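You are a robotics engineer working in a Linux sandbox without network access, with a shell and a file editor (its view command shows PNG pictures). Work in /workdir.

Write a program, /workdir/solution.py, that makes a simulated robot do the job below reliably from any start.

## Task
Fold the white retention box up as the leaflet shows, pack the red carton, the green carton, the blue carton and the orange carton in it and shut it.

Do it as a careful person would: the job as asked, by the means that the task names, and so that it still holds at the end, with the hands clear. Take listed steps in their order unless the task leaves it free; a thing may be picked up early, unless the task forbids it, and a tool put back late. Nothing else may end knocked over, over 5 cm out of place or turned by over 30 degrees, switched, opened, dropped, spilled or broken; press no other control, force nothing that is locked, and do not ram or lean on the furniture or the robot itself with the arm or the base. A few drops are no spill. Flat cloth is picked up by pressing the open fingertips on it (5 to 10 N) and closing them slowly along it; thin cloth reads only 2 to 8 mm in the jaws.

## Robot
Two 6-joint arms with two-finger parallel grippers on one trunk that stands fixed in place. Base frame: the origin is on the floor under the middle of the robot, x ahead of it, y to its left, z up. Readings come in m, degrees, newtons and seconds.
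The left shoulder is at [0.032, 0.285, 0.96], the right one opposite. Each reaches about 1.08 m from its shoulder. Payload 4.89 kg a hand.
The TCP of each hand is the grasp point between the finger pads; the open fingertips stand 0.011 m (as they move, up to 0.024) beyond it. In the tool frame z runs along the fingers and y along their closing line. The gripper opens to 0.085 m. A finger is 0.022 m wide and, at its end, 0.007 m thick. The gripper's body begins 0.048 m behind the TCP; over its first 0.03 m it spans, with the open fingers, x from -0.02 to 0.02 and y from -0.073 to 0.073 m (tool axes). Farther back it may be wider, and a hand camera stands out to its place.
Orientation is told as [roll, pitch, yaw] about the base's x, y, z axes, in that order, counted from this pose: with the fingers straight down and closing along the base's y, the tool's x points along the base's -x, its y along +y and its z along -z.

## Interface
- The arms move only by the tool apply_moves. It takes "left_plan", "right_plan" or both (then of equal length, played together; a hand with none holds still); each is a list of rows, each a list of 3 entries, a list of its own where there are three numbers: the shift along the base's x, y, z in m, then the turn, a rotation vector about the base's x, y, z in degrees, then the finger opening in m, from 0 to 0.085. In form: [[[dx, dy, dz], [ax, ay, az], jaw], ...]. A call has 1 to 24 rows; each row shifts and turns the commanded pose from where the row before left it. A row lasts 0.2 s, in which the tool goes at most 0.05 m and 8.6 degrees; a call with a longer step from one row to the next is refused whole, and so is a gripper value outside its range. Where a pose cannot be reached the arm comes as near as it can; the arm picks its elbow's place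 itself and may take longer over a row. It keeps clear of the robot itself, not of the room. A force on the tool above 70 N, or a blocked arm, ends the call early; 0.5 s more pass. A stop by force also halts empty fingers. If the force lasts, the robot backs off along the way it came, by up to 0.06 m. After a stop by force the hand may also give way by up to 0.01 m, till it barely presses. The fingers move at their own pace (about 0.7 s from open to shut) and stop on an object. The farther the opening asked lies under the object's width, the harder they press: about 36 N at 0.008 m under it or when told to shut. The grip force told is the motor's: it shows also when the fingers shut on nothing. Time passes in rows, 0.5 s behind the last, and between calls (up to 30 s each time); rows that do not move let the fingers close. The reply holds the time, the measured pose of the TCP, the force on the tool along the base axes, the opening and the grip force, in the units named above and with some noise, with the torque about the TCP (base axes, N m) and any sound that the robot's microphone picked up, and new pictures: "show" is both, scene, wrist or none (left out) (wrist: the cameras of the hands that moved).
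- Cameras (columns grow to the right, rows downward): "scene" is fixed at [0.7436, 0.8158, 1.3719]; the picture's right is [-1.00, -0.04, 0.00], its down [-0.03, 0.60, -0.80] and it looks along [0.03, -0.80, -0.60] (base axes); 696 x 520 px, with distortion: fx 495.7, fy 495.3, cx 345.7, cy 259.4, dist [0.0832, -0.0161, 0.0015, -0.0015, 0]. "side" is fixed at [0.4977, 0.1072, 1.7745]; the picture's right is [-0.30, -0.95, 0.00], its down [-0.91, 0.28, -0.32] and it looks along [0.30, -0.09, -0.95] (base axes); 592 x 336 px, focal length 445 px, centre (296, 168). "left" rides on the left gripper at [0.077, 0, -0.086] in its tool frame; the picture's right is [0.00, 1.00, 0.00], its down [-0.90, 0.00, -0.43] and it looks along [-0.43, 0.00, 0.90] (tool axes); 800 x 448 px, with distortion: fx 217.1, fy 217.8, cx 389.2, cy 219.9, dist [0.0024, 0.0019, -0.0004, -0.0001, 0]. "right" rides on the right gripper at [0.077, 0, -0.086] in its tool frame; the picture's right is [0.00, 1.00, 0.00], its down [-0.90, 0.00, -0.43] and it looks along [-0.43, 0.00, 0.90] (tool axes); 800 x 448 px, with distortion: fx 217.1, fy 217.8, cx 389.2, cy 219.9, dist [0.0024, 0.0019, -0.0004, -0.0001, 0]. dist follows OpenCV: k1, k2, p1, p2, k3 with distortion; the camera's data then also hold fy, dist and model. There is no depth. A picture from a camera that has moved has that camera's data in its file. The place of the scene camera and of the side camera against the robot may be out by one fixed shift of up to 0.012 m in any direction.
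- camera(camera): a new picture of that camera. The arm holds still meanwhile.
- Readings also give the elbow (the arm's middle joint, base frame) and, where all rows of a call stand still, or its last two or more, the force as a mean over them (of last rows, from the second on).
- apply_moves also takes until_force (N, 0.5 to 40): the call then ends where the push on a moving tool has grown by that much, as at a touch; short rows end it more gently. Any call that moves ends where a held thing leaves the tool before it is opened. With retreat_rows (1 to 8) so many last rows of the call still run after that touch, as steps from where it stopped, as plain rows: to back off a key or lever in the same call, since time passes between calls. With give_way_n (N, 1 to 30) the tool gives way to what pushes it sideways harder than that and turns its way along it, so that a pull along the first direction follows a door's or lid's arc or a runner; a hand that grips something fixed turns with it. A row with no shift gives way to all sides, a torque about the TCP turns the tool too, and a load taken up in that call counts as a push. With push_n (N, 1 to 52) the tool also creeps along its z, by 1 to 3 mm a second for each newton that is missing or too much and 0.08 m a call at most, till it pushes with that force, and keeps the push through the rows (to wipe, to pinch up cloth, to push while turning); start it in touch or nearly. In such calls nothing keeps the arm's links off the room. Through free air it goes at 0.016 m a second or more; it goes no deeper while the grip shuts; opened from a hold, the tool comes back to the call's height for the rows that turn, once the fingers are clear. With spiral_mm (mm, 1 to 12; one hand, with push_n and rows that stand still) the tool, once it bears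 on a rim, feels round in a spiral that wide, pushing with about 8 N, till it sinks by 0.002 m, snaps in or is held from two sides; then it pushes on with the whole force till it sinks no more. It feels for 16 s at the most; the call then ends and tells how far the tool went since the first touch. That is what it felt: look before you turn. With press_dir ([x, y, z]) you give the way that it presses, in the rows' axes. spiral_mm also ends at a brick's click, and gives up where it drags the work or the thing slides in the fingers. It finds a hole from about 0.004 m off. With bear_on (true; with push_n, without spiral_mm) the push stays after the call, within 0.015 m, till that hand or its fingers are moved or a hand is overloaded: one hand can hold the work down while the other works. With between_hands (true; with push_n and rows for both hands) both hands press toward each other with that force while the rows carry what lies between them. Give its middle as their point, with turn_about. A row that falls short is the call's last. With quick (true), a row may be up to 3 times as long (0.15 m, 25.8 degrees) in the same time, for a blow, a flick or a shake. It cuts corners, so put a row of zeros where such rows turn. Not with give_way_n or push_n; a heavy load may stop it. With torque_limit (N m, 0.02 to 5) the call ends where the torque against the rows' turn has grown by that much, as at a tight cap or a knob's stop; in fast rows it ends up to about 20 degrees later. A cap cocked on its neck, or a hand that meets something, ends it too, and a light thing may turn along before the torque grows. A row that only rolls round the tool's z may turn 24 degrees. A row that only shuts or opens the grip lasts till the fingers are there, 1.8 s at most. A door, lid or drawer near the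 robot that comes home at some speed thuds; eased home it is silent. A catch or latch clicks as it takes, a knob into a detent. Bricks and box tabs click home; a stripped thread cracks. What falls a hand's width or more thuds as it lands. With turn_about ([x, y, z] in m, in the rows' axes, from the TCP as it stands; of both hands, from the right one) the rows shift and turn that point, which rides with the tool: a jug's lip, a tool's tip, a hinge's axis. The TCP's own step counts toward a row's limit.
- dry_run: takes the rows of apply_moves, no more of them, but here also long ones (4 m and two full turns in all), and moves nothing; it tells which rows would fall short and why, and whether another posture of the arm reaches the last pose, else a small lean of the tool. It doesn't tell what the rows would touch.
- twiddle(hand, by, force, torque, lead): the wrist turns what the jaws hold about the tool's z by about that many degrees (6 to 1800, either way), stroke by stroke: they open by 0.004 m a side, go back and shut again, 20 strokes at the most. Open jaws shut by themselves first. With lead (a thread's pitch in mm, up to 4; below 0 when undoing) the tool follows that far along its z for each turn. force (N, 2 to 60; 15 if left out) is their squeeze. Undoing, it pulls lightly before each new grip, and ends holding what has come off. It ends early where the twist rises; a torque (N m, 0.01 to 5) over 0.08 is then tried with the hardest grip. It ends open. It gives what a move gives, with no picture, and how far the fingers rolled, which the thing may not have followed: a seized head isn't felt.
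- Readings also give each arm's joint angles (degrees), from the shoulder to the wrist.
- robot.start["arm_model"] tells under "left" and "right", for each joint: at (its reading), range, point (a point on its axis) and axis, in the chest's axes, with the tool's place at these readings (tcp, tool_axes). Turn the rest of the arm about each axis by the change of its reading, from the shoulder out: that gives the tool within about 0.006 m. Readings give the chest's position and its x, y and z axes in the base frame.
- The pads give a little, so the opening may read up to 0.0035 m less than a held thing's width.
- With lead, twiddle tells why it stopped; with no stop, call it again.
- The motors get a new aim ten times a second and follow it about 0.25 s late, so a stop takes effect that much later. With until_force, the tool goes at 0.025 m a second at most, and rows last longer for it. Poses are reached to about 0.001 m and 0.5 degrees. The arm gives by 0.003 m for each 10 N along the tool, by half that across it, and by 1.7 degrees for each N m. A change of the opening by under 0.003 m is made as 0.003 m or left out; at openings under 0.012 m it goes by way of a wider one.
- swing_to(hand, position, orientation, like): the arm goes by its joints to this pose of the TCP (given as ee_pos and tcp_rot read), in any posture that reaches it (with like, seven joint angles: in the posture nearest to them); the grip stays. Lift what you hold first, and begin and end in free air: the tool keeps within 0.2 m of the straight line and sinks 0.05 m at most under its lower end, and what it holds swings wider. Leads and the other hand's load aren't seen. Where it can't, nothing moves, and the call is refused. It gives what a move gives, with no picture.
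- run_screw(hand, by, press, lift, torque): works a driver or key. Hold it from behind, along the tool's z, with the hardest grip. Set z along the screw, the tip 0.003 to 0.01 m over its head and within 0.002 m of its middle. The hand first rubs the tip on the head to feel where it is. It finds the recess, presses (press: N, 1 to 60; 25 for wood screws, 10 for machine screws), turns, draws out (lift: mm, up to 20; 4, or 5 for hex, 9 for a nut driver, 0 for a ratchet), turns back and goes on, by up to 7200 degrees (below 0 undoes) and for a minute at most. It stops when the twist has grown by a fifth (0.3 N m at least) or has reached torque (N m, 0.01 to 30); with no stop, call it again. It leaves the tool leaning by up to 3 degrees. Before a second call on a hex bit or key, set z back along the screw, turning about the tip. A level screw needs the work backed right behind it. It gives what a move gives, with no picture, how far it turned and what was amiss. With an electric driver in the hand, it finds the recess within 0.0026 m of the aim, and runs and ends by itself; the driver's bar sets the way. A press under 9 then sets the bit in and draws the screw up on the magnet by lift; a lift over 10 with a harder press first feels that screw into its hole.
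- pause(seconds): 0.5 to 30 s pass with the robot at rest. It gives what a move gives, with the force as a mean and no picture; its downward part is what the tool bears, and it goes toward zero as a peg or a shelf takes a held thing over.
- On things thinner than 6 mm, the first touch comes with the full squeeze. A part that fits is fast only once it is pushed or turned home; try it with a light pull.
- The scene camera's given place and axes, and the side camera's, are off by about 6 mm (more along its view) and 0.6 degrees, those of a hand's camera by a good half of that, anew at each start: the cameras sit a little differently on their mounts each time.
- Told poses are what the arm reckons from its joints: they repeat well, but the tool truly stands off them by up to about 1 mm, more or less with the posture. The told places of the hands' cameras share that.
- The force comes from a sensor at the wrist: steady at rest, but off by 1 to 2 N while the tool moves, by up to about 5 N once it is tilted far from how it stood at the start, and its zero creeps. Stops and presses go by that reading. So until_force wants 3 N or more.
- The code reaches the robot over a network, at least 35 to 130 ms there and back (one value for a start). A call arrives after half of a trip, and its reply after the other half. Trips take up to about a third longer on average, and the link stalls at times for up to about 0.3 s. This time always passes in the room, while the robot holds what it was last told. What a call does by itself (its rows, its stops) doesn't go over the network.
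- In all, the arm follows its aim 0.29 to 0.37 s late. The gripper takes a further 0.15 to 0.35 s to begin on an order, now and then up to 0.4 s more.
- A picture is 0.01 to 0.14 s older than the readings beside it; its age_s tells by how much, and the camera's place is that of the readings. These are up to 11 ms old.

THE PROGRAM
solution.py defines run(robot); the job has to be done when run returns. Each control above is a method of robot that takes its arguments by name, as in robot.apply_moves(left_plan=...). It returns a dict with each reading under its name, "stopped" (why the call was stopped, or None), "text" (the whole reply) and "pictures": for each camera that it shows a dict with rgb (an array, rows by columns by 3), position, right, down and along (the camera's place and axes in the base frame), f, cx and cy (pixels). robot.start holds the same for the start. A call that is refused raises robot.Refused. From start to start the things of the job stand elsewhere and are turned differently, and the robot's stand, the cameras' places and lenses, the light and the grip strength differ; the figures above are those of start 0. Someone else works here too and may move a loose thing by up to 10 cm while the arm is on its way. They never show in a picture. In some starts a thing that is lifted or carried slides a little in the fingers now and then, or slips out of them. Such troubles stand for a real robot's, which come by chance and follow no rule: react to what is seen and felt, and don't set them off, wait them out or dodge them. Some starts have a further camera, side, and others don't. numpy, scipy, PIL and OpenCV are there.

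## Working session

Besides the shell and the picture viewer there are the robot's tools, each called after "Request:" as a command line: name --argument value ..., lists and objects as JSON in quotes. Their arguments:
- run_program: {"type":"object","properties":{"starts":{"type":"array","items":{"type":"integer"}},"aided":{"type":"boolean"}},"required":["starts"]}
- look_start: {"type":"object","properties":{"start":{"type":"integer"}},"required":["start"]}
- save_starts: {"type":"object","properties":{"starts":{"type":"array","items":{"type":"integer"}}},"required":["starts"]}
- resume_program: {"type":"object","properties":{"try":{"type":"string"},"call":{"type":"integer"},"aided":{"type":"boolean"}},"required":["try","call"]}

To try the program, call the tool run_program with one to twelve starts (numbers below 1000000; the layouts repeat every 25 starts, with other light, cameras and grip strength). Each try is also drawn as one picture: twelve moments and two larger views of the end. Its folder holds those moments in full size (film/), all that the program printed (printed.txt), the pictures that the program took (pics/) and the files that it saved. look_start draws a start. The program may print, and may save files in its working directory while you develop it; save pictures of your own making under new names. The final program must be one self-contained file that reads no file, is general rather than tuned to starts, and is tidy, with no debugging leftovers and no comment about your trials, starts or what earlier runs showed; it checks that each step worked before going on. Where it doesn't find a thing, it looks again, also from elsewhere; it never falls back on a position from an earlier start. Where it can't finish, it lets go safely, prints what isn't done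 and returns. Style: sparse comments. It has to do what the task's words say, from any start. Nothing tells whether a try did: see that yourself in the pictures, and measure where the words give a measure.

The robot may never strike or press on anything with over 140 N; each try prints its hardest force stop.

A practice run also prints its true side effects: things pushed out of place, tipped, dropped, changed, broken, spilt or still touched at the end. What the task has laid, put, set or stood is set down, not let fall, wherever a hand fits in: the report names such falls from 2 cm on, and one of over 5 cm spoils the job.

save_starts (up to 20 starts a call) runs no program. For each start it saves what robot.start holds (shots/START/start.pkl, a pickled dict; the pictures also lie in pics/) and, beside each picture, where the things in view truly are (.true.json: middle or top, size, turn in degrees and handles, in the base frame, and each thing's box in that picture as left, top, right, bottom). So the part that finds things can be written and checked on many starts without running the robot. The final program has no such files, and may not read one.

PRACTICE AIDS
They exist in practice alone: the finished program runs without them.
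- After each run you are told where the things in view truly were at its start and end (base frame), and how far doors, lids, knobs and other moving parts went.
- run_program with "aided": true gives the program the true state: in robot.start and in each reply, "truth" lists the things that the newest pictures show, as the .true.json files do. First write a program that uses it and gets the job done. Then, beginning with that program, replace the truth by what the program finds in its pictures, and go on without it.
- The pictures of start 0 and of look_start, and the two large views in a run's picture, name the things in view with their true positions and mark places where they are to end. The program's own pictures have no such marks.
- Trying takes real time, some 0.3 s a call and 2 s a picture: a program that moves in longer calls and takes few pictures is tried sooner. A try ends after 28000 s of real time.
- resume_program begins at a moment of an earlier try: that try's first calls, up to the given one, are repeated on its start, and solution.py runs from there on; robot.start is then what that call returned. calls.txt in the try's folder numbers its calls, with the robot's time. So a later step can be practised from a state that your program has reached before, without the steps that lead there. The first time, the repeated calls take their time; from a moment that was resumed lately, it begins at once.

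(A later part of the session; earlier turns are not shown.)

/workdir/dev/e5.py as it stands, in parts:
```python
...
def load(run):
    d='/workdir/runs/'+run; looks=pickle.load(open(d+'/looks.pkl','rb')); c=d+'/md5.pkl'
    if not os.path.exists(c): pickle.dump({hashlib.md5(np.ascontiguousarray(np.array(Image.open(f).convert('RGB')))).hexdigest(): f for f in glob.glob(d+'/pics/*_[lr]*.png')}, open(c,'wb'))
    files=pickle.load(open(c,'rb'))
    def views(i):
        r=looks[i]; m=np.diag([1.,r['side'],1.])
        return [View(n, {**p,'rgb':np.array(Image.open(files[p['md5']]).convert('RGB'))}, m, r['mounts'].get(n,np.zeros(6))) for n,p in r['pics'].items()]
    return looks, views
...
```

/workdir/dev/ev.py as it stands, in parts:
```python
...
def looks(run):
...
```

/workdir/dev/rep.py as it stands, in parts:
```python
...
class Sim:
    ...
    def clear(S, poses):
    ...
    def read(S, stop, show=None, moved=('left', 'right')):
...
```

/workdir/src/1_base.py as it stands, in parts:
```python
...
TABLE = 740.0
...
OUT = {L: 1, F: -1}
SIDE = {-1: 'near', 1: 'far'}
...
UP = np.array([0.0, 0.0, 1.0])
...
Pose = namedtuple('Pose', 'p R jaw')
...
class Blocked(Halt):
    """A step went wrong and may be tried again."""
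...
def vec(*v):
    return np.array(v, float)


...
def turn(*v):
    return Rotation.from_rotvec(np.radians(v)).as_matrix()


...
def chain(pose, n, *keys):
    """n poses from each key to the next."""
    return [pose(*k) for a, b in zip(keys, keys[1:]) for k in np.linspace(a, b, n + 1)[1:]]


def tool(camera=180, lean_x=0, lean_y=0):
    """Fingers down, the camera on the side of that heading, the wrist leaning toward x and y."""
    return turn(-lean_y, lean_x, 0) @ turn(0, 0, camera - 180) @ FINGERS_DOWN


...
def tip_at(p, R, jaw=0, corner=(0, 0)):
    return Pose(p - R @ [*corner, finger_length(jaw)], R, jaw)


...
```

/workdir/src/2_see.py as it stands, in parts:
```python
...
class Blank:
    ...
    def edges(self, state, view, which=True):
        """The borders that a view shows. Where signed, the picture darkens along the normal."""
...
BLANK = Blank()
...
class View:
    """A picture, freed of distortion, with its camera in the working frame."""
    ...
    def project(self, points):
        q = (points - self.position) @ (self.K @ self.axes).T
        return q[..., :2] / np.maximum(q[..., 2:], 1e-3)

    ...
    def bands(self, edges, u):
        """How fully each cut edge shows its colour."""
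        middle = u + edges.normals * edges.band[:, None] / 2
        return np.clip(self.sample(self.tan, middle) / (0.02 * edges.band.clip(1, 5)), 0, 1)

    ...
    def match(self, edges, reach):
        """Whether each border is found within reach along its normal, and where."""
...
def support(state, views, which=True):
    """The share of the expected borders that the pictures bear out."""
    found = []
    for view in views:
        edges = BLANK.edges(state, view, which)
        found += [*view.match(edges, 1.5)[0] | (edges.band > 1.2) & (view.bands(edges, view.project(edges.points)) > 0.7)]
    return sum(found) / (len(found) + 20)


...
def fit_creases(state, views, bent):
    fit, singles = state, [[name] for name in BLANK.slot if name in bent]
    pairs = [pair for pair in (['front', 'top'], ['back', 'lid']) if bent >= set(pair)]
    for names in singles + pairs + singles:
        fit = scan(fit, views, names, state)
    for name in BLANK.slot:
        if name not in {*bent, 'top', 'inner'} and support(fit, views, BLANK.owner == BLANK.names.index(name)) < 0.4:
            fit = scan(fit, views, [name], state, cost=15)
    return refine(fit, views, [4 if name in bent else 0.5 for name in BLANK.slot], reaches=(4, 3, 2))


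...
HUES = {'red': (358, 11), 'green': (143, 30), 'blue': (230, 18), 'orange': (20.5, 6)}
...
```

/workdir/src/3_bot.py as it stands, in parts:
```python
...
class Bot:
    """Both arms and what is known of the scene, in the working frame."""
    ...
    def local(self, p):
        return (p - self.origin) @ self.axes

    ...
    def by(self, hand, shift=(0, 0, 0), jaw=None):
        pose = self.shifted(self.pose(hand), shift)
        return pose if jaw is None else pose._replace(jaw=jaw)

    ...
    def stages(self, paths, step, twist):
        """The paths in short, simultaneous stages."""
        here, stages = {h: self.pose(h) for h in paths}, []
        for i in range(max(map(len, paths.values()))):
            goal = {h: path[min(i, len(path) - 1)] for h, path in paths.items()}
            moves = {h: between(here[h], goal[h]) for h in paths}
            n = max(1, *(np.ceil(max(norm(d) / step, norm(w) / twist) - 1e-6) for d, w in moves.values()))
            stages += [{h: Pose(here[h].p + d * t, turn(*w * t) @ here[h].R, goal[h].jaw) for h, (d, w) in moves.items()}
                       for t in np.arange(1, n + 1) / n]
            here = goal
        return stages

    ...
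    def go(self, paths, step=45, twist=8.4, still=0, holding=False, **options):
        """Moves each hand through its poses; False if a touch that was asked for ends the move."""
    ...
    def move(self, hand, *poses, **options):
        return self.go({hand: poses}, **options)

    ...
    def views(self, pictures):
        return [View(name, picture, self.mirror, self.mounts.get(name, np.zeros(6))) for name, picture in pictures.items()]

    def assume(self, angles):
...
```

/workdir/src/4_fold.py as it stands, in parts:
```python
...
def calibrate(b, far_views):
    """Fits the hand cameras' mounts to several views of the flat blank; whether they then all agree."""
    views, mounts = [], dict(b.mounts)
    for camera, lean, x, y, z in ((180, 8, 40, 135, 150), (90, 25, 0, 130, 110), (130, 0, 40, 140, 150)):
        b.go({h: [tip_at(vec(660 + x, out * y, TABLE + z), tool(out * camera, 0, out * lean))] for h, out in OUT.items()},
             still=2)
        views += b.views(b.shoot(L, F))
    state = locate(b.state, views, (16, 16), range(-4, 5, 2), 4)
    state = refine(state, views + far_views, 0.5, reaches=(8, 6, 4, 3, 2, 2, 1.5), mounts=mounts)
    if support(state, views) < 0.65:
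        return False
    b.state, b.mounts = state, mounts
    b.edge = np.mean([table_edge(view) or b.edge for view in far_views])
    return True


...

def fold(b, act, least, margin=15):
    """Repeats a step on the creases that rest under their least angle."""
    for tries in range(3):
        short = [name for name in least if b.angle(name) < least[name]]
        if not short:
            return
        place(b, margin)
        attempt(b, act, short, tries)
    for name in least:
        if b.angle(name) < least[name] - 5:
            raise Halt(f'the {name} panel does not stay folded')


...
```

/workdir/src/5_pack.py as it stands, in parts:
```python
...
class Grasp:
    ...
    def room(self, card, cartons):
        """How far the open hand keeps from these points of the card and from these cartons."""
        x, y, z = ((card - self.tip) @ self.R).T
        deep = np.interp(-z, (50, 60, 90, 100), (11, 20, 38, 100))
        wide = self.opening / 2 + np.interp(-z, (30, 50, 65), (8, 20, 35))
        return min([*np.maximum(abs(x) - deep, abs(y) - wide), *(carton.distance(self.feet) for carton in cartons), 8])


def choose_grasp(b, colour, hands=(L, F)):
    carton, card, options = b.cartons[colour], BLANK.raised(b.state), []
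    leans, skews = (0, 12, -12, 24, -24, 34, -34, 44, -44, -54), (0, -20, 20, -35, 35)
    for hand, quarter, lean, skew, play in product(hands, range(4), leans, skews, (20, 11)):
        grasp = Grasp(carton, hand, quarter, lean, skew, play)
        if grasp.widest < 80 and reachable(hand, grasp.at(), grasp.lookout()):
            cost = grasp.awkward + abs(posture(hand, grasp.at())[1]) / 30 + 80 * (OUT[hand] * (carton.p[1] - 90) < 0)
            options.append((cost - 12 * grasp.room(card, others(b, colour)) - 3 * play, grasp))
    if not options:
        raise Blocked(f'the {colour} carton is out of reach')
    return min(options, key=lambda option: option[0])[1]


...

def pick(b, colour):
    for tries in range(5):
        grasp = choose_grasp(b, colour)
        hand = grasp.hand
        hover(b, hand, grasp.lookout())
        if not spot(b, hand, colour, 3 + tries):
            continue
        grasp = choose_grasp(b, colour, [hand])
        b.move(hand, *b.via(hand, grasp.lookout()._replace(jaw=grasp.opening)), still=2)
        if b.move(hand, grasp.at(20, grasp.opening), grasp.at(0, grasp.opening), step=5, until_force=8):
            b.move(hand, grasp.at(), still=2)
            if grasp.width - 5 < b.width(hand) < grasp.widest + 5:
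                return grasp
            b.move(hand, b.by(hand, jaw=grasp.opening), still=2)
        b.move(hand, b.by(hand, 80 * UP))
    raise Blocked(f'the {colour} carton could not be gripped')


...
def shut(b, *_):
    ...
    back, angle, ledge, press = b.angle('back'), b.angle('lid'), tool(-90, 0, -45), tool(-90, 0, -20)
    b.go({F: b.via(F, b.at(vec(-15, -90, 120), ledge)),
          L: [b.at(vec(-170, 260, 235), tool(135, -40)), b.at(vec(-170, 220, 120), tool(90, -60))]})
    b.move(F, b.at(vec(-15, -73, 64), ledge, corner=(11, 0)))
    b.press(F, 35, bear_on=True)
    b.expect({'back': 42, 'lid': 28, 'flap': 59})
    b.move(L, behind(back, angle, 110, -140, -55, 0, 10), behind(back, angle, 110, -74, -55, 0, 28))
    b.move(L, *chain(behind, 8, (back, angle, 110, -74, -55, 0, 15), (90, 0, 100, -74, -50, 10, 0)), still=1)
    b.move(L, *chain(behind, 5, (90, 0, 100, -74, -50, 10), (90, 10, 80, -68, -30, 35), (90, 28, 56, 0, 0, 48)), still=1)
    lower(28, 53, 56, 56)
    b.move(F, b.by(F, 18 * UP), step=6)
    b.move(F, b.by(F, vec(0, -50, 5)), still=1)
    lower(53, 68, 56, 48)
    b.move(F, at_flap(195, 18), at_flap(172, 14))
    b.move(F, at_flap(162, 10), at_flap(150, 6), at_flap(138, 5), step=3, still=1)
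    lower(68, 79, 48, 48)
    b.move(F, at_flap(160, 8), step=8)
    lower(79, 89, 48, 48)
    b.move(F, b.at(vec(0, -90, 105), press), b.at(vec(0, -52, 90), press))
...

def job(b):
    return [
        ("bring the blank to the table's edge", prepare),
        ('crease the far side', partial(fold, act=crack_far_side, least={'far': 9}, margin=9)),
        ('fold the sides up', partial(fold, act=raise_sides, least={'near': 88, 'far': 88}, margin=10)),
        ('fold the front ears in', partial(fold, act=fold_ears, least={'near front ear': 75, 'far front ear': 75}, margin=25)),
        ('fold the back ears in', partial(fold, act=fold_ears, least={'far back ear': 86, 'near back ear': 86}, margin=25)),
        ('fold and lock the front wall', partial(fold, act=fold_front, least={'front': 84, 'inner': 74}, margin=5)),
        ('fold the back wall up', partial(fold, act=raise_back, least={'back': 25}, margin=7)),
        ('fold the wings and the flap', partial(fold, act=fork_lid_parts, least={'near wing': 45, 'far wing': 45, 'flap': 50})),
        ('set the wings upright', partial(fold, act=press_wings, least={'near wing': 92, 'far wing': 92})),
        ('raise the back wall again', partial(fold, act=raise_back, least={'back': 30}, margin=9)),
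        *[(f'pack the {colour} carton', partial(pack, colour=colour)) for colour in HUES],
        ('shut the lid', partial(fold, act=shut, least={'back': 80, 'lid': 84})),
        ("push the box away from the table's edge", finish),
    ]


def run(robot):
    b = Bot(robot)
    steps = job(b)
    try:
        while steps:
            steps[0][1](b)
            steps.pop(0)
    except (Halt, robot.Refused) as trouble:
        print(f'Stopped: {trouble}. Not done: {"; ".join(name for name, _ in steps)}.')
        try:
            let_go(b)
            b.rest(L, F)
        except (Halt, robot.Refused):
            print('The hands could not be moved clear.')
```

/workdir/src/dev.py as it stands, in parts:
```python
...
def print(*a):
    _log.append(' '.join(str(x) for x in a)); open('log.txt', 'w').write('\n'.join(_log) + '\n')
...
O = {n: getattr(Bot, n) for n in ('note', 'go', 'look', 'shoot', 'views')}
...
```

View /workdir/runs/065_start221/film.png

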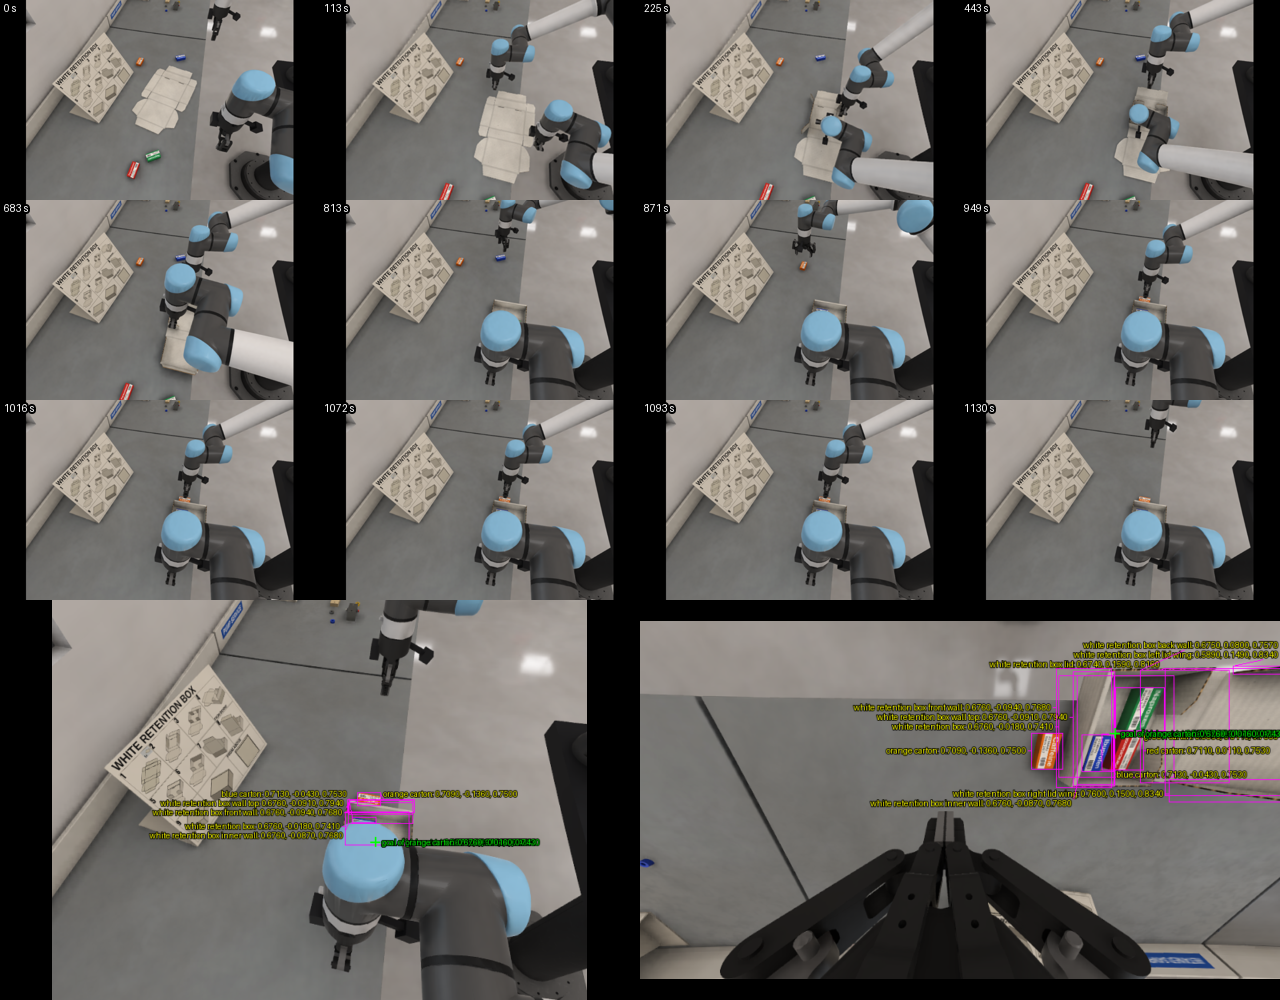

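```bash
cd /workdir; python - <<'E'
import re
def sub(f, a, b):
    s = open(f).read(); assert s.count(a) == 1, (f, a, s.count(a)); open(f, 'w').write(s.replace(a, b))
f = 'src/2_see.py'
sub(f, """    for name in BLANK.slot:
        if name not in {*bent, 'top', 'inner'} and support(fit, views, BLANK.owner == BLANK.names.index(name)) < 0.4:
""", """    enclosed = [f'{side} front ear' for side in SIDE.values() if fit[BLANK.slot['inner']] > 70]
    for name in [name for name in BLANK.slot if name not in {*bent, *enclosed, 'top', 'inner'}]:
        if support(fit, views, BLANK.owner == BLANK.names.index(name)) < 0.4:
""")
sub(f, """        found += [*view.match(edges, 1.5)[0] | (edges.band > 1.2) & (view.bands(edges, view.project(edges.points)) > 0.7)]
""", """        tan = (edges.band > 1.2) & (view.bands(edges, view.project(edges.points)) > 0.7)
        found += [*view.match(edges, 1.5)[0] | tan]
""")
f = 'src/3_bot.py'
sub(f, """            stages += [{h: Pose(here[h].p + d * t, turn(*w * t) @ here[h].R, goal[h].jaw) for h, (d, w) in moves.items()}
                       for t in np.arange(1, n + 1) / n]
""", """            for t in np.arange(1, n + 1) / n:
                stages.append({h: Pose(here[h].p + d * t, turn(*w * t) @ here[h].R, goal[h].jaw)
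                               for h, (d, w) in moves.items()})
""")
sub(f, """        return [View(name, picture, self.mirror, self.mounts.get(name, np.zeros(6))) for name, picture in pictures.items()]
""", """        return [View(name, picture, self.mirror, self.mounts[name]) for name, picture in pictures.items()]
""")
f = 'src/4_fold.py'
sub(f, """        b.go({h: [tip_at(vec(660 + x, out * y, TABLE + z), tool(out * camera, 0, out * lean))] for h, out in OUT.items()},
             still=2)
""", """        b.go({h: [tip_at(vec(660 + x, out * y, TABLE + z), tool(out * camera, 0, out * lean))]
              for h, out in OUT.items()}, still=2)
""")
f = 'src/5_pack.py'
sub(f, "np.interp(-z, (30, 50, 65), (8, 20, 35))", "np.interp(-z, (30, 38, 65), (8, 20, 35))")
sub(f, "def choose_grasp(b, colour, hands=(L, F)):", "def choose_grasp(b, colour, failed, hands=(L, F)):")
sub(f, """            options.append((cost - 12""", """            cost += 70 * sum(abs(grasp.R[:, 1] @ other.R[:, 1]) > 0.96 for other in failed)
            options.append((cost - 12""")
sub(f, """def pick(b, colour):
    for tries in range(5):
        grasp = choose_grasp(b, colour)
""", """def pick(b, colour):
    failed = []
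    for tries in range(5):
        grasp = choose_grasp(b, colour, failed)
""")
sub(f, "grasp = choose_grasp(b, colour, [hand])", "grasp = choose_grasp(b, colour, failed, [hand])")
sub(f, """        b.move(hand, b.by(hand, 80 * UP))
""", """        b.move(hand, b.by(hand, 80 * UP))
        failed.append(grasp)
""")
sub(f, """    b.move(L, *chain(behind, 5, (90, 0, 100, -74, -50, 10), (90, 10, 80, -68, -30, 35), (90, 28, 56, 0, 0, 48)), still=1)
""", """    b.move(L, *chain(behind, 5, (90, 0, 100, -74, -50, 10), (90, 10, 80, -68, -30, 35), (90, 28, 56, 0, 0, 48)),
           still=1)
""")
s = open(f).read()
a = s.index("def job(b):"); z = s.index("def run(robot):")
s = s[:a] + '''def job(b):
    def folding(act, margin, least):
        return partial(fold, act=act, least=least, margin=margin)

    return [
        ("bring the blank to the table's edge", prepare),
        ('crease the far side', folding(crack_far_side, 9, {'far': 9})),
        ('fold the sides up', folding(raise_sides, 10, {'near': 88, 'far': 88})),
        ('fold the front ears in', folding(fold_ears, 25, {'near front ear': 75, 'far front ear': 75})),
        ('fold the back ears in', folding(fold_ears, 25, {'far back ear': 86, 'near back ear': 86})),
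        ('fold and lock the front wall', folding(fold_front, 5, {'front': 84, 'inner': 74})),
        ('fold the back wall up', folding(raise_back, 7, {'back': 25})),
        ('fold the wings and the flap', folding(fork_lid_parts, 15, {'near wing': 45, 'far wing': 45, 'flap': 50})),
        ('set the wings upright', folding(press_wings, 15, {'near wing': 92, 'far wing': 92})),
        ('raise the back wall again', folding(raise_back, 9, {'back': 30})),
        *[(f'pack the {colour} carton', partial(pack, colour=colour)) for colour in HUES],
        ('shut the lid', folding(shut, 15, {'back': 80, 'lid': 84})),
        ("push the box away from the table's edge", finish),
    ]


''' + s[z:]
open(f, 'w').write(s)
sub('src/4_fold.py', "def fold(b, act, least, margin=15):", "def fold(b, act, least, margin):")
E
cat > src/x7.py <<'E'
import random
DROPS = {}; CUR = [None]; _go2 = Bot.go; _put = put_in
def put_in(b, colour):
    CUR[0] = colour; return _put(b, colour)
def _go3(b, paths, **kw):
    if kw.get('holding') and kw.get('step') == 30 and CUR[0] and CUR[0] not in DROPS:
        hand = list(paths)[0]; st = [s[hand] for s in b.stages(paths, 30, 8.4)]
        near = [i for i, s in enumerate(st) if (abs(b.local(s.p)[:2] - [0, -10]) < [135, 112]).all()]
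        if near:
            rng = random.Random(repr((b.edge, CUR[0]))); i = rng.choice(near); DROPS[CUR[0]] = 1; jaw = st[0].jaw
            st = st[:i] + [s._replace(jaw=jaw + 18) for s in (st + st[-1:] * 2)[i:i + 3]]
            print('  DROP', CUR[0], hand, b.local(st[i].p))
            _go2(b, {hand: st}, step=31); _go2(b, {hand: [b.by(hand, jaw=jaw)]}, still=2)
            FRESH.clear(); O['shoot'](b, 'scene', hand); t = TRUTH[CUR[0] + ' carton']
            print('  LANDED', CUR[0] + ' carton' in FRESH, b.local(b.mirror @ t['centre'] * 1000), {k: v for k, v in t.items() if k not in ('name', 'centre', 'box', 'boxes')})
            raise Blocked('a carton slipped out of the fingers')
    return _go2(b, paths, **kw)
Bot.go = _go3
E
awk 'length > 120 {print FILENAME": "FNR": "length}' src/[1-5]_*.py; src/build dev exp=x7; python -c "import solution"; python - <<'E'
import pickle
L = pickle.load(open('/workdir/runs/065_start221/looks.pkl','rb'))
print(L[-1]['truth']['orange carton'])
E
```

```text
{'name': 'orange carton', 'centre': [0.709, -0.136, 0.75], 'size': [0.066, 0.036, 0.021], 'yaw': 0.0, 'tilt': 0, 'foot_top_z': [0.74, 0.761]}
```

Request:
run_program --starts '[230,232,235,237,239,240,243,245,227,229]' --aided true

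```text
start 230: the program ran to its end; ended at 1347 s after 921 calls; force stops 0; side effects: none; picture: runs/066_start230/film.png
truly, at the start (base frame, m): white retention box middle [0.828, -0.082, 0.741], turned 151.0 degrees; red carton middle [0.96, 0.348, 0.75], turned 167.0 degrees; white retention box inside top [0.827, -0.083, 0.743], turned 151.0 degrees; green carton middle [0.746, 0.346, 0.75], turned -151.0 degrees; blue carton middle [0.678, -0.54, 0.75], turned -175.0 degrees; orange carton middle [0.88, -0.463, 0.75], turned 72.0 degrees; white retention box right front ear middle [0.774, 0.065, 0.741], turned to -0.0 degrees (shut 90.0, open 0.0); white retention box right lid wing middle [0.635, -0.209, 0.741], turned to 0.0 degrees (shut 90.0, open 0.0); white retention box lid flap middle [0.685, -0.339, 0.741], turned to 0.0 degrees (shut 90.0, open 0.0); white retention box right side middle [0.725, -0.024, 0.741], turned to -0.0 degrees (shut 90.0, open 0.0); white retention box lid middle [0.73, -0.258, 0.741], turned to 0.0 degrees (shut 90.0, open 0.0); white retention box right back ear middle [0.675, -0.114, 0.741], turned to 0.0 degrees (shut 90.0, open 0.0); white retention box back wall middle [0.778, -0.172, 0.741], turned to -0.0 degrees (shut 90.0, open 0.0); white retention box left lid wing middle [0.823, -0.312, 0.741], turned to 0.0 degrees (shut 90.0, open 0.0); white retention box front wall middle [0.878, 0.009, 0.741], turned to -0.0 degrees (shut 90.0, open 0.0); white retention box wall top middle [0.892, 0.035, 0.741], turned to -0.0 degrees (shut 90.0, open 0.0)
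truly, at the end (base frame, m): white retention box middle [0.626, 0.019, 0.741], turned -180.0 degrees; red carton middle [0.663, 0.046, 0.753], turned -180.0 degrees; white retention box inside top [0.626, 0.017, 0.743], turned -180.0 degrees; green carton middle [0.586, 0.045, 0.753], turned -180.0 degrees; blue carton middle [0.664, -0.008, 0.753], turned 0.0 degrees; orange carton middle [0.703, -0.003, 0.796], turned 0.0 degrees; white retention box lid flap middle [0.628, -0.21, 0.883], turned to 58.9 degrees (shut 90.0, open 0.0); white retention box left lid wing middle [0.713, -0.146, 0.836], turned to 94.2 degrees (shut 90.0, open 0.0); white retention box lid middle [0.627, -0.156, 0.818], turned to -0.1 degrees (shut 90.0, open 0.0); white retention box right lid wing middle [0.542, -0.147, 0.836], turned to 94.3 degrees (shut 90.0, open 0.0); white retention box wall top middle [0.625, 0.092, 0.794], turned to 94.5 degrees (shut 90.0, open 0.0); white retention box left front ear middle [0.687, 0.093, 0.767], turned to 89.6 degrees (shut 90.0, open 0.0); white retention box front wall middle [0.625, 0.096, 0.768], turned to 89.5 degrees (shut 90.0, open 0.0); white retention box inner wall middle [0.625, 0.088, 0.768], turned to 84.7 degrees (shut 90.0, open 0.0); white retention box back wall middle [0.627, -0.079, 0.758], turned to 37.8 degrees (shut 90.0, open 0.0); white retention box left back ear middle [0.688, -0.055, 0.767], turned to 87.6 degrees (shut 90.0, open 0.0)
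truly, parts that move: white retention box right front ear turns from 90 (shut) to 0 (open) degrees: -0 at the start, -71.1 to 143.4 on the way, 89.6 at the end; white retention box right lid wing turns from 90 (shut) to 0 (open) degrees: 0 at the start, 0 to 163.8 on the way, 94.3 at the end; white retention box lid flap turns from 90 (shut) to 0 (open) degrees: 0 at the start, 0 to 106.9 on the way, 58.9 at the end; white retention box right side turns from 90 (shut) to 0 (open) degrees: -0 at the start, -0 to 158.7 on the way, 91.1 at the end; white retention box lid turns from 90 (shut) to 0 (open) degrees: 0 at the start, -1.8 to 7.5 on the way, -0.1 at the end; white retention box right back ear turns from 90 (shut) to 0 (open) degrees: 0 at the start, -71 to 152.2 on the way, 87.6 at the end; white retention box back wall turns from 90 (shut) to 0 (open) degrees: -0 at the start, -1.1 to 89.5 on the way, 37.8 at the end; white retention box left lid wing turns from 90 (shut) to 0 (open) degrees: 0 at the start, 0 to 163.5 on the way, 94.2 at the end

start 232: the program ran to its end; ended at 1358 s after 780 calls; force stops 0; side effects: ret red was dropped, not set down; ret blue was dropped, not set down; red carton was let fall 6 cm into its place; blue carton was let fall 6 cm into its place; picture: runs/066_start232/film.png
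truly, at the start (base frame, m): white retention box middle [0.802, 0.025, 0.741], turned 174.0 degrees; red carton middle [0.804, 0.282, 0.75], turned 3.0 degrees; white retention box inside top [0.801, 0.023, 0.743], turned 174.0 degrees; green carton middle [0.726, 0.403, 0.75], turned 96.0 degrees; blue carton middle [0.762, -0.427, 0.75], turned -171.0 degrees; orange carton middle [0.66, -0.356, 0.75], turned 69.0 degrees; white retention box right lid wing middle [0.674, -0.168, 0.741], turned to 0.0 degrees (shut 90.0, open 0.0); white retention box lid flap middle [0.772, -0.268, 0.741], turned to 0.0 degrees (shut 90.0, open 0.0); white retention box right back ear middle [0.674, -0.065, 0.741], turned to 0.0 degrees (shut 90.0, open 0.0); white retention box lid middle [0.781, -0.175, 0.741], turned to 0.0 degrees (shut 90.0, open 0.0); white retention box back wall middle [0.791, -0.078, 0.741], turned to -0.0 degrees (shut 90.0, open 0.0); white retention box right side middle [0.684, 0.037, 0.741], turned to -0.0 degrees (shut 90.0, open 0.0); white retention box left lid wing middle [0.888, -0.189, 0.741], turned to 0.0 degrees (shut 90.0, open 0.0); white retention box right front ear middle [0.694, 0.139, 0.741], turned to -0.0 degrees (shut 90.0, open 0.0); white retention box left back ear middle [0.909, -0.089, 0.741], turned to 0.0 degrees (shut 90.0, open 0.0); white retention box inner wall middle [0.818, 0.187, 0.741], turned to -0.0 degrees (shut 90.0, open 0.0)
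truly, at the end (base frame, m): white retention box middle [0.641, 0.022, 0.741], turned 179.0 degrees; red carton middle [0.684, 0.05, 0.753], turned 2.0 degrees; white retention box inside top [0.641, 0.02, 0.743], turned 179.0 degrees; green carton middle [0.604, 0.05, 0.761], turned 0.0 degrees; blue carton middle [0.696, 0.004, 0.753], turned -180.0 degrees; orange carton middle [0.66, -0.402, 0.75], turned 69.0 degrees; white retention box lid flap middle [0.639, -0.21, 0.881], turned to 58.3 degrees (shut 90.0, open 0.0); white retention box left lid wing middle [0.725, -0.146, 0.834], turned to 94.3 degrees (shut 90.0, open 0.0); white retention box lid middle [0.64, -0.155, 0.816], turned to -0.3 degrees (shut 90.0, open 0.0); white retention box right lid wing middle [0.554, -0.144, 0.834], turned to 93.2 degrees (shut 90.0, open 0.0); white retention box wall top middle [0.642, 0.095, 0.794], turned to 94.0 degrees (shut 90.0, open 0.0); white retention box left front ear middle [0.703, 0.095, 0.767], turned to 89.6 degrees (shut 90.0, open 0.0); white retention box front wall middle [0.642, 0.099, 0.768], turned to 89.5 degrees (shut 90.0, open 0.0); white retention box inner wall middle [0.642, 0.091, 0.768], turned to 85.2 degrees (shut 90.0, open 0.0); white retention box right front ear middle [0.58, 0.096, 0.767], turned to 89.6 degrees (shut 90.0, open 0.0); white retention box back wall middle [0.64, -0.076, 0.758], turned to 37.1 degrees (shut 90.0, open 0.0)
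truly, parts that move: white retention box right lid wing turns from 90 (shut) to 0 (open) degrees: 0 at the start, 0 to 161.8 on the way, 93.2 at the end; white retention box lid flap turns from 90 (shut) to 0 (open) degrees: 0 at the start, 0 to 105.9 on the way, 58.3 at the end; white retention box right back ear turns from 90 (shut) to 0 (open) degrees: 0 at the start, -68.9 to 153 on the way, 87.8 at the end; white retention box lid turns from 90 (shut) to 0 (open) degrees: 0 at the start, -1.4 to 7.5 on the way, -0.3 at the end; white retention box back wall turns from 90 (shut) to 0 (open) degrees: -0 at the start, -1.2 to 89.1 on the way, 37.1 at the end; white retention box right side turns from 90 (shut) to 0 (open) degrees: -0 at the start, -0.2 to 158 on the way, 91.2 at the end; white retention box left lid wing turns from 90 (shut) to 0 (open) degrees: 0 at the start, 0 to 163.9 on the way, 94.3 at the end; white retention box right front ear turns from 90 (shut) to 0 (open) degrees: -0 at the start, -69 to 151.3 on the way, 89.6 at the end

start 235: the program ran to its end; ended at 1257 s after 691 calls; force stops 0; side effects: red carton was let fall 5 cm into its place; orange carton was let fall 4 cm into its place; picture: runs/066_start235/film.png
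truly, at the start (base frame, m): white retention box middle [0.787, -0.1, 0.741], turned 146.0 degrees; red carton middle [0.708, 0.243, 0.75], turned 148.0 degrees; white retention box inside top [0.786, -0.101, 0.743], turned 146.0 degrees; green carton middle [0.854, 0.179, 0.75], turned 33.0 degrees; blue carton middle [0.921, -0.28, 0.75], turned 101.0 degrees; orange carton middle [0.824, -0.391, 0.75], turned -72.0 degrees; white retention box lid flap middle [0.622, -0.344, 0.741], turned to 0.0 degrees (shut 90.0, open 0.0); white retention box left lid wing middle [0.761, -0.329, 0.741], turned to 0.0 degrees (shut 90.0, open 0.0); white retention box lid middle [0.674, -0.267, 0.741], turned to 0.0 degrees (shut 90.0, open 0.0); white retention box left back ear middle [0.827, -0.251, 0.741], turned to 0.0 degrees (shut 90.0, open 0.0); white retention box right lid wing middle [0.584, -0.209, 0.741], turned to 0.0 degrees (shut 90.0, open 0.0); white retention box back wall middle [0.729, -0.185, 0.741], turned to -0.0 degrees (shut 90.0, open 0.0); white retention box right front ear middle [0.747, 0.051, 0.741], turned to -0.0 degrees (shut 90.0, open 0.0); white retention box right side middle [0.69, -0.034, 0.741], turned to 0.0 degrees (shut 90.0, open 0.0); white retention box right back ear middle [0.632, -0.119, 0.741], turned to 0.0 degrees (shut 90.0, open 0.0); white retention box left side middle [0.885, -0.166, 0.741], turned to -0.0 degrees (shut 90.0, open 0.0)
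truly, at the end (base frame, m): white retention box middle [0.679, 0.023, 0.741], turned 180.0 degrees; red carton middle [0.716, 0.05, 0.761], turned -179.0 degrees; white retention box inside top [0.679, 0.022, 0.743], turned 180.0 degrees; green carton middle [0.64, 0.05, 0.753], turned 0.0 degrees; blue carton middle [0.714, -0.005, 0.753], turned 180.0 degrees; orange carton middle [0.642, -0.004, 0.753], turned 1.0 degrees; white retention box wall top middle [0.679, 0.097, 0.794], turned to 94.5 degrees (shut 90.0, open 0.0); white retention box front wall middle [0.679, 0.1, 0.768], turned to 89.5 degrees (shut 90.0, open 0.0); white retention box left front ear middle [0.741, 0.096, 0.768], turned to 89.6 degrees (shut 90.0, open 0.0); white retention box lid flap middle [0.679, 0.088, 0.774], turned to 87.8 degrees (shut 90.0, open 0.0); white retention box inner wall middle [0.679, 0.093, 0.768], turned to 84.7 degrees (shut 90.0, open 0.0); white retention box right front ear middle [0.617, 0.097, 0.767], turned to 89.6 degrees (shut 90.0, open 0.0); white retention box back wall middle [0.679, -0.054, 0.768], turned to 87.6 degrees (shut 90.0, open 0.0); white retention box left back ear middle [0.74, -0.05, 0.768], turned to 89.5 degrees (shut 90.0, open 0.0); white retention box lid middle [0.679, 0.016, 0.795], turned to 91.8 degrees (shut 90.0, open 0.0); white retention box right back ear middle [0.617, -0.05, 0.767], turned to 89.5 degrees (shut 90.0, open 0.0)
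truly, parts that move: white retention box lid flap turns from 90 (shut) to 0 (open) degrees: 0 at the start, -13.3 to 111.1 on the way, 87.8 at the end; white retention box left lid wing turns from 90 (shut) to 0 (open) degrees: 0 at the start, 0 to 163.1 on the way, 93.7 at the end; white retention box lid turns from 90 (shut) to 0 (open) degrees: 0 at the start, -2.5 to 91.8 on the way, 91.8 at the end; white retention box left back ear turns from 90 (shut) to 0 (open) degrees: 0 at the start, -68.7 to 152.2 on the way, 89.5 at the end; white retention box right lid wing turns from 90 (shut) to 0 (open) degrees: 0 at the start, 0 to 161.2 on the way, 92.8 at the end; white retention box back wall turns from 90 (shut) to 0 (open) degrees: -0 at the start, -1.2 to 90.5 on the way, 87.6 at the end; white retention box right front ear turns from 90 (shut) to 0 (open) degrees: -0 at the start, -69.4 to 145.4 on the way, 89.6 at the end; white retention box right side turns from 90 (shut) to 0 (open) degrees: 0 at the start, 0 to 158.2 on the way, 91.2 at the end

start 237: the program ran to its end; ended at 1426 s after 1092 calls; force stops 0; side effects: red carton was let fall 4 cm into its place; blue carton was let fall 4 cm into its place; orange carton was let fall 2 cm into its place; picture: runs/066_start237/film.png
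truly, at the start (base frame, m): white retention box middle [0.76, -0.068, 0.741], turned 4.0 degrees; red carton middle [0.657, 0.297, 0.75], turned 54.0 degrees; white retention box inside top [0.76, -0.066, 0.743], turned 4.0 degrees; green carton middle [0.85, 0.307, 0.75], turned -45.0 degrees; blue carton middle [0.777, -0.441, 0.75], turned -138.0 degrees; orange carton middle [0.693, -0.361, 0.75], turned -8.0 degrees; white retention box left lid wing middle [0.639, 0.129, 0.741], turned to 0.0 degrees (shut 90.0, open 0.0); white retention box left back ear middle [0.635, 0.026, 0.741], turned to 0.0 degrees (shut 90.0, open 0.0); white retention box lid middle [0.746, 0.133, 0.741], turned to 0.0 degrees (shut 90.0, open 0.0); white retention box lid flap middle [0.739, 0.226, 0.741], turned to 0.0 degrees (shut 90.0, open 0.0); white retention box inner wall middle [0.772, -0.23, 0.741], turned to -0.0 degrees (shut 90.0, open 0.0); white retention box back wall middle [0.753, 0.035, 0.741], turned to -0.0 degrees (shut 90.0, open 0.0); white retention box wall top middle [0.77, -0.2, 0.741], turned to -0.0 degrees (shut 90.0, open 0.0); white retention box left front ear middle [0.65, -0.179, 0.741], turned to -0.0 degrees (shut 90.0, open 0.0); white retention box front wall middle [0.768, -0.171, 0.741], turned to -0.0 degrees (shut 90.0, open 0.0); white retention box left side middle [0.643, -0.076, 0.741], turned to -0.0 degrees (shut 90.0, open 0.0)
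truly, at the end (base frame, m): white retention box middle [0.625, -0.018, 0.741], turned 0.0 degrees; red carton middle [0.664, -0.032, 0.753], turned 3.0 degrees; white retention box inside top [0.625, -0.017, 0.743], turned 0.0 degrees; green carton middle [0.587, -0.045, 0.753], turned -180.0 degrees; blue carton middle [0.667, -0.065, 0.764], turned -177.0 degrees; orange carton middle [0.665, -0.075, 0.795], turned 1.0 degrees; white retention box lid flap middle [0.625, 0.213, 0.881], turned to 58.0 degrees (shut 90.0, open 0.0); white retention box right lid wing middle [0.711, 0.148, 0.835], turned to 94.2 degrees (shut 90.0, open 0.0); white retention box lid middle [0.625, 0.158, 0.817], turned to -0.3 degrees (shut 90.0, open 0.0); white retention box left lid wing middle [0.539, 0.148, 0.835], turned to 93.2 degrees (shut 90.0, open 0.0); white retention box wall top middle [0.625, -0.092, 0.794], turned to 93.5 degrees (shut 90.0, open 0.0); white retention box right front ear middle [0.687, -0.092, 0.768], turned to 89.6 degrees (shut 90.0, open 0.0); white retention box front wall middle [0.625, -0.095, 0.768], turned to 89.5 degrees (shut 90.0, open 0.0); white retention box inner wall middle [0.625, -0.088, 0.768], turned to 85.7 degrees (shut 90.0, open 0.0); white retention box right back ear middle [0.687, 0.056, 0.768], turned to 87.1 degrees (shut 90.0, open 0.0); white retention box back wall middle [0.625, 0.08, 0.758], turned to 37.2 degrees (shut 90.0, open 0.0)
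truly, parts that move: white retention box left lid wing turns from 90 (shut) to 0 (open) degrees: 0 at the start, 0 to 162 on the way, 93.2 at the end; white retention box left back ear turns from 90 (shut) to 0 (open) degrees: 0 at the start, -61.6 to 152.6 on the way, 87.9 at the end; white retention box lid turns from 90 (shut) to 0 (open) degrees: 0 at the start, -1.4 to 7.7 on the way, -0.3 at the end; white retention box lid flap turns from 90 (shut) to 0 (open) degrees: 0 at the start, 0 to 106.3 on the way, 58 at the end; white retention box inner wall turns from 90 (shut) to 0 (open) degrees: -0 at the start, -0 to 108.9 on the way, 85.7 at the end; white retention box back wall turns from 90 (shut) to 0 (open) degrees: -0 at the start, -0.9 to 89.1 on the way, 37.2 at the end; white retention box wall top turns from 90 (shut) to 0 (open) degrees: -0 at the start, -0 to 98.5 on the way, 93.5 at the end; white retention box left front ear turns from 90 (shut) to 0 (open) degrees: -0 at the start, -61.6 to 143 on the way, 89.6 at the end

start 239: the program ran to its end; ended at 1196 s after 693 calls; force stops 0; side effects: ret red was dropped, not set down; red carton was let fall 6 cm into its place; orange carton was let fall 4 cm into its place; picture: runs/066_start239/film.png
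truly, at the start (base frame, m): white retention box middle [0.844, -0.039, 0.741], turned 176.0 degrees; red carton middle [0.931, 0.404, 0.75], turned 92.0 degrees; white retention box inside top [0.844, -0.04, 0.743], turned 176.0 degrees; green carton middle [0.866, 0.337, 0.75], turned 72.0 degrees; blue carton middle [0.675, -0.151, 0.75], turned -73.0 degrees; orange carton middle [0.938, -0.42, 0.75], turned -122.0 degrees; white retention box right lid wing middle [0.722, -0.235, 0.741], turned to 0.0 degrees (shut 90.0, open 0.0); white retention box right back ear middle [0.719, -0.132, 0.741], turned to 0.0 degrees (shut 90.0, open 0.0); white retention box lid middle [0.829, -0.239, 0.741], turned to 0.0 degrees (shut 90.0, open 0.0); white retention box right side middle [0.726, -0.03, 0.741], turned to -0.0 degrees (shut 90.0, open 0.0); white retention box right front ear middle [0.734, 0.072, 0.741], turned to -0.0 degrees (shut 90.0, open 0.0); white retention box lid flap middle [0.822, -0.333, 0.741], turned to 0.0 degrees (shut 90.0, open 0.0); white retention box back wall middle [0.836, -0.142, 0.741], turned to -0.0 degrees (shut 90.0, open 0.0); white retention box inner wall middle [0.856, 0.123, 0.741], turned to -0.0 degrees (shut 90.0, open 0.0); white retention box wall top middle [0.854, 0.094, 0.741], turned to -0.0 degrees (shut 90.0, open 0.0); white retention box front wall middle [0.852, 0.064, 0.741], turned to -0.0 degrees (shut 90.0, open 0.0)
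truly, at the end (base frame, m): white retention box middle [0.73, 0.024, 0.741], turned 180.0 degrees; red carton middle [0.769, 0.063, 0.753], turned -1.0 degrees; white retention box inside top [0.73, 0.022, 0.743], turned 180.0 degrees; green carton middle [0.692, 0.053, 0.761], turned 0.0 degrees; blue carton middle [0.769, -0.004, 0.753], turned 0.0 degrees; orange carton middle [0.743, -0.002, 0.774], turned -180.0 degrees; white retention box wall top middle [0.73, 0.097, 0.794], turned to 94.4 degrees (shut 90.0, open 0.0); white retention box front wall middle [0.73, 0.101, 0.768], turned to 89.5 degrees (shut 90.0, open 0.0); white retention box lid flap middle [0.73, 0.089, 0.773], turned to 87.4 degrees (shut 90.0, open 0.0); white retention box inner wall middle [0.73, 0.094, 0.768], turned to 84.8 degrees (shut 90.0, open 0.0); white retention box right front ear middle [0.668, 0.098, 0.768], turned to 89.6 degrees (shut 90.0, open 0.0); white retention box left front ear middle [0.792, 0.097, 0.767], turned to 89.6 degrees (shut 90.0, open 0.0); white retention box back wall middle [0.729, -0.054, 0.768], turned to 87.6 degrees (shut 90.0, open 0.0); white retention box right back ear middle [0.667, -0.049, 0.768], turned to 89.5 degrees (shut 90.0, open 0.0); white retention box left back ear middle [0.791, -0.05, 0.767], turned to 89.5 degrees (shut 90.0, open 0.0); white retention box lid middle [0.73, 0.017, 0.795], turned to 92.2 degrees (shut 90.0, open 0.0)
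truly, parts that move: white retention box right lid wing turns from 90 (shut) to 0 (open) degrees: 0 at the start, 0 to 162.2 on the way, 93 at the end; white retention box right back ear turns from 90 (shut) to 0 (open) degrees: 0 at the start, -63.2 to 158.4 on the way, 89.5 at the end; white retention box lid turns from 90 (shut) to 0 (open) degrees: 0 at the start, -1.8 to 92.3 on the way, 92.2 at the end; white retention box right side turns from 90 (shut) to 0 (open) degrees: -0 at the start, -0 to 156.3 on the way, 89.9 at the end; white retention box right front ear turns from 90 (shut) to 0 (open) degrees: -0 at the start, -63.2 to 145.6 on the way, 89.6 at the end; white retention box lid flap turns from 90 (shut) to 0 (open) degrees: 0 at the start, -2.6 to 113.2 on the way, 87.4 at the end; white retention box back wall turns from 90 (shut) to 0 (open) degrees: -0 at the start, -0.9 to 90.5 on the way, 87.6 at the end; white retention box inner wall turns from 90 (shut) to 0 (open) degrees: -0 at the start, -0 to 108.8 on the way, 84.8 at the end

start 240: the program ran to its end; ended at 1203 s after 675 calls; force stops 0; side effects: none; picture: runs/066_start240/film.png
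truly, at the start (base frame, m): white retention box middle [0.735, 0.136, 0.741], turned -170.0 degrees; red carton middle [0.67, 0.388, 0.75], turned 114.0 degrees; white retention box inside top [0.735, 0.134, 0.743], turned -170.0 degrees; green carton middle [0.927, 0.411, 0.75], turned 28.0 degrees; blue carton middle [0.711, -0.298, 0.75], turned -34.0 degrees; orange carton middle [0.845, -0.27, 0.75], turned 136.0 degrees; white retention box right front ear middle [0.601, 0.216, 0.741], turned to -0.0 degrees (shut 90.0, open 0.0); white retention box inner wall middle [0.707, 0.296, 0.741], turned to -0.0 degrees (shut 90.0, open 0.0); white retention box wall top middle [0.712, 0.267, 0.741], turned to -0.0 degrees (shut 90.0, open 0.0); white retention box right lid wing middle [0.665, -0.084, 0.741], turned to 0.0 degrees (shut 90.0, open 0.0); white retention box front wall middle [0.717, 0.238, 0.741], turned to -0.0 degrees (shut 90.0, open 0.0); white retention box right side middle [0.619, 0.115, 0.741], turned to 0.0 degrees (shut 90.0, open 0.0); white retention box right back ear middle [0.637, 0.014, 0.741], turned to 0.0 degrees (shut 90.0, open 0.0); white retention box lid flap middle [0.787, -0.154, 0.741], turned to 0.0 degrees (shut 90.0, open 0.0); white retention box lid middle [0.77, -0.062, 0.741], turned to 0.0 degrees (shut 90.0, open 0.0); white retention box left front ear middle [0.833, 0.258, 0.741], turned to -0.0 degrees (shut 90.0, open 0.0)
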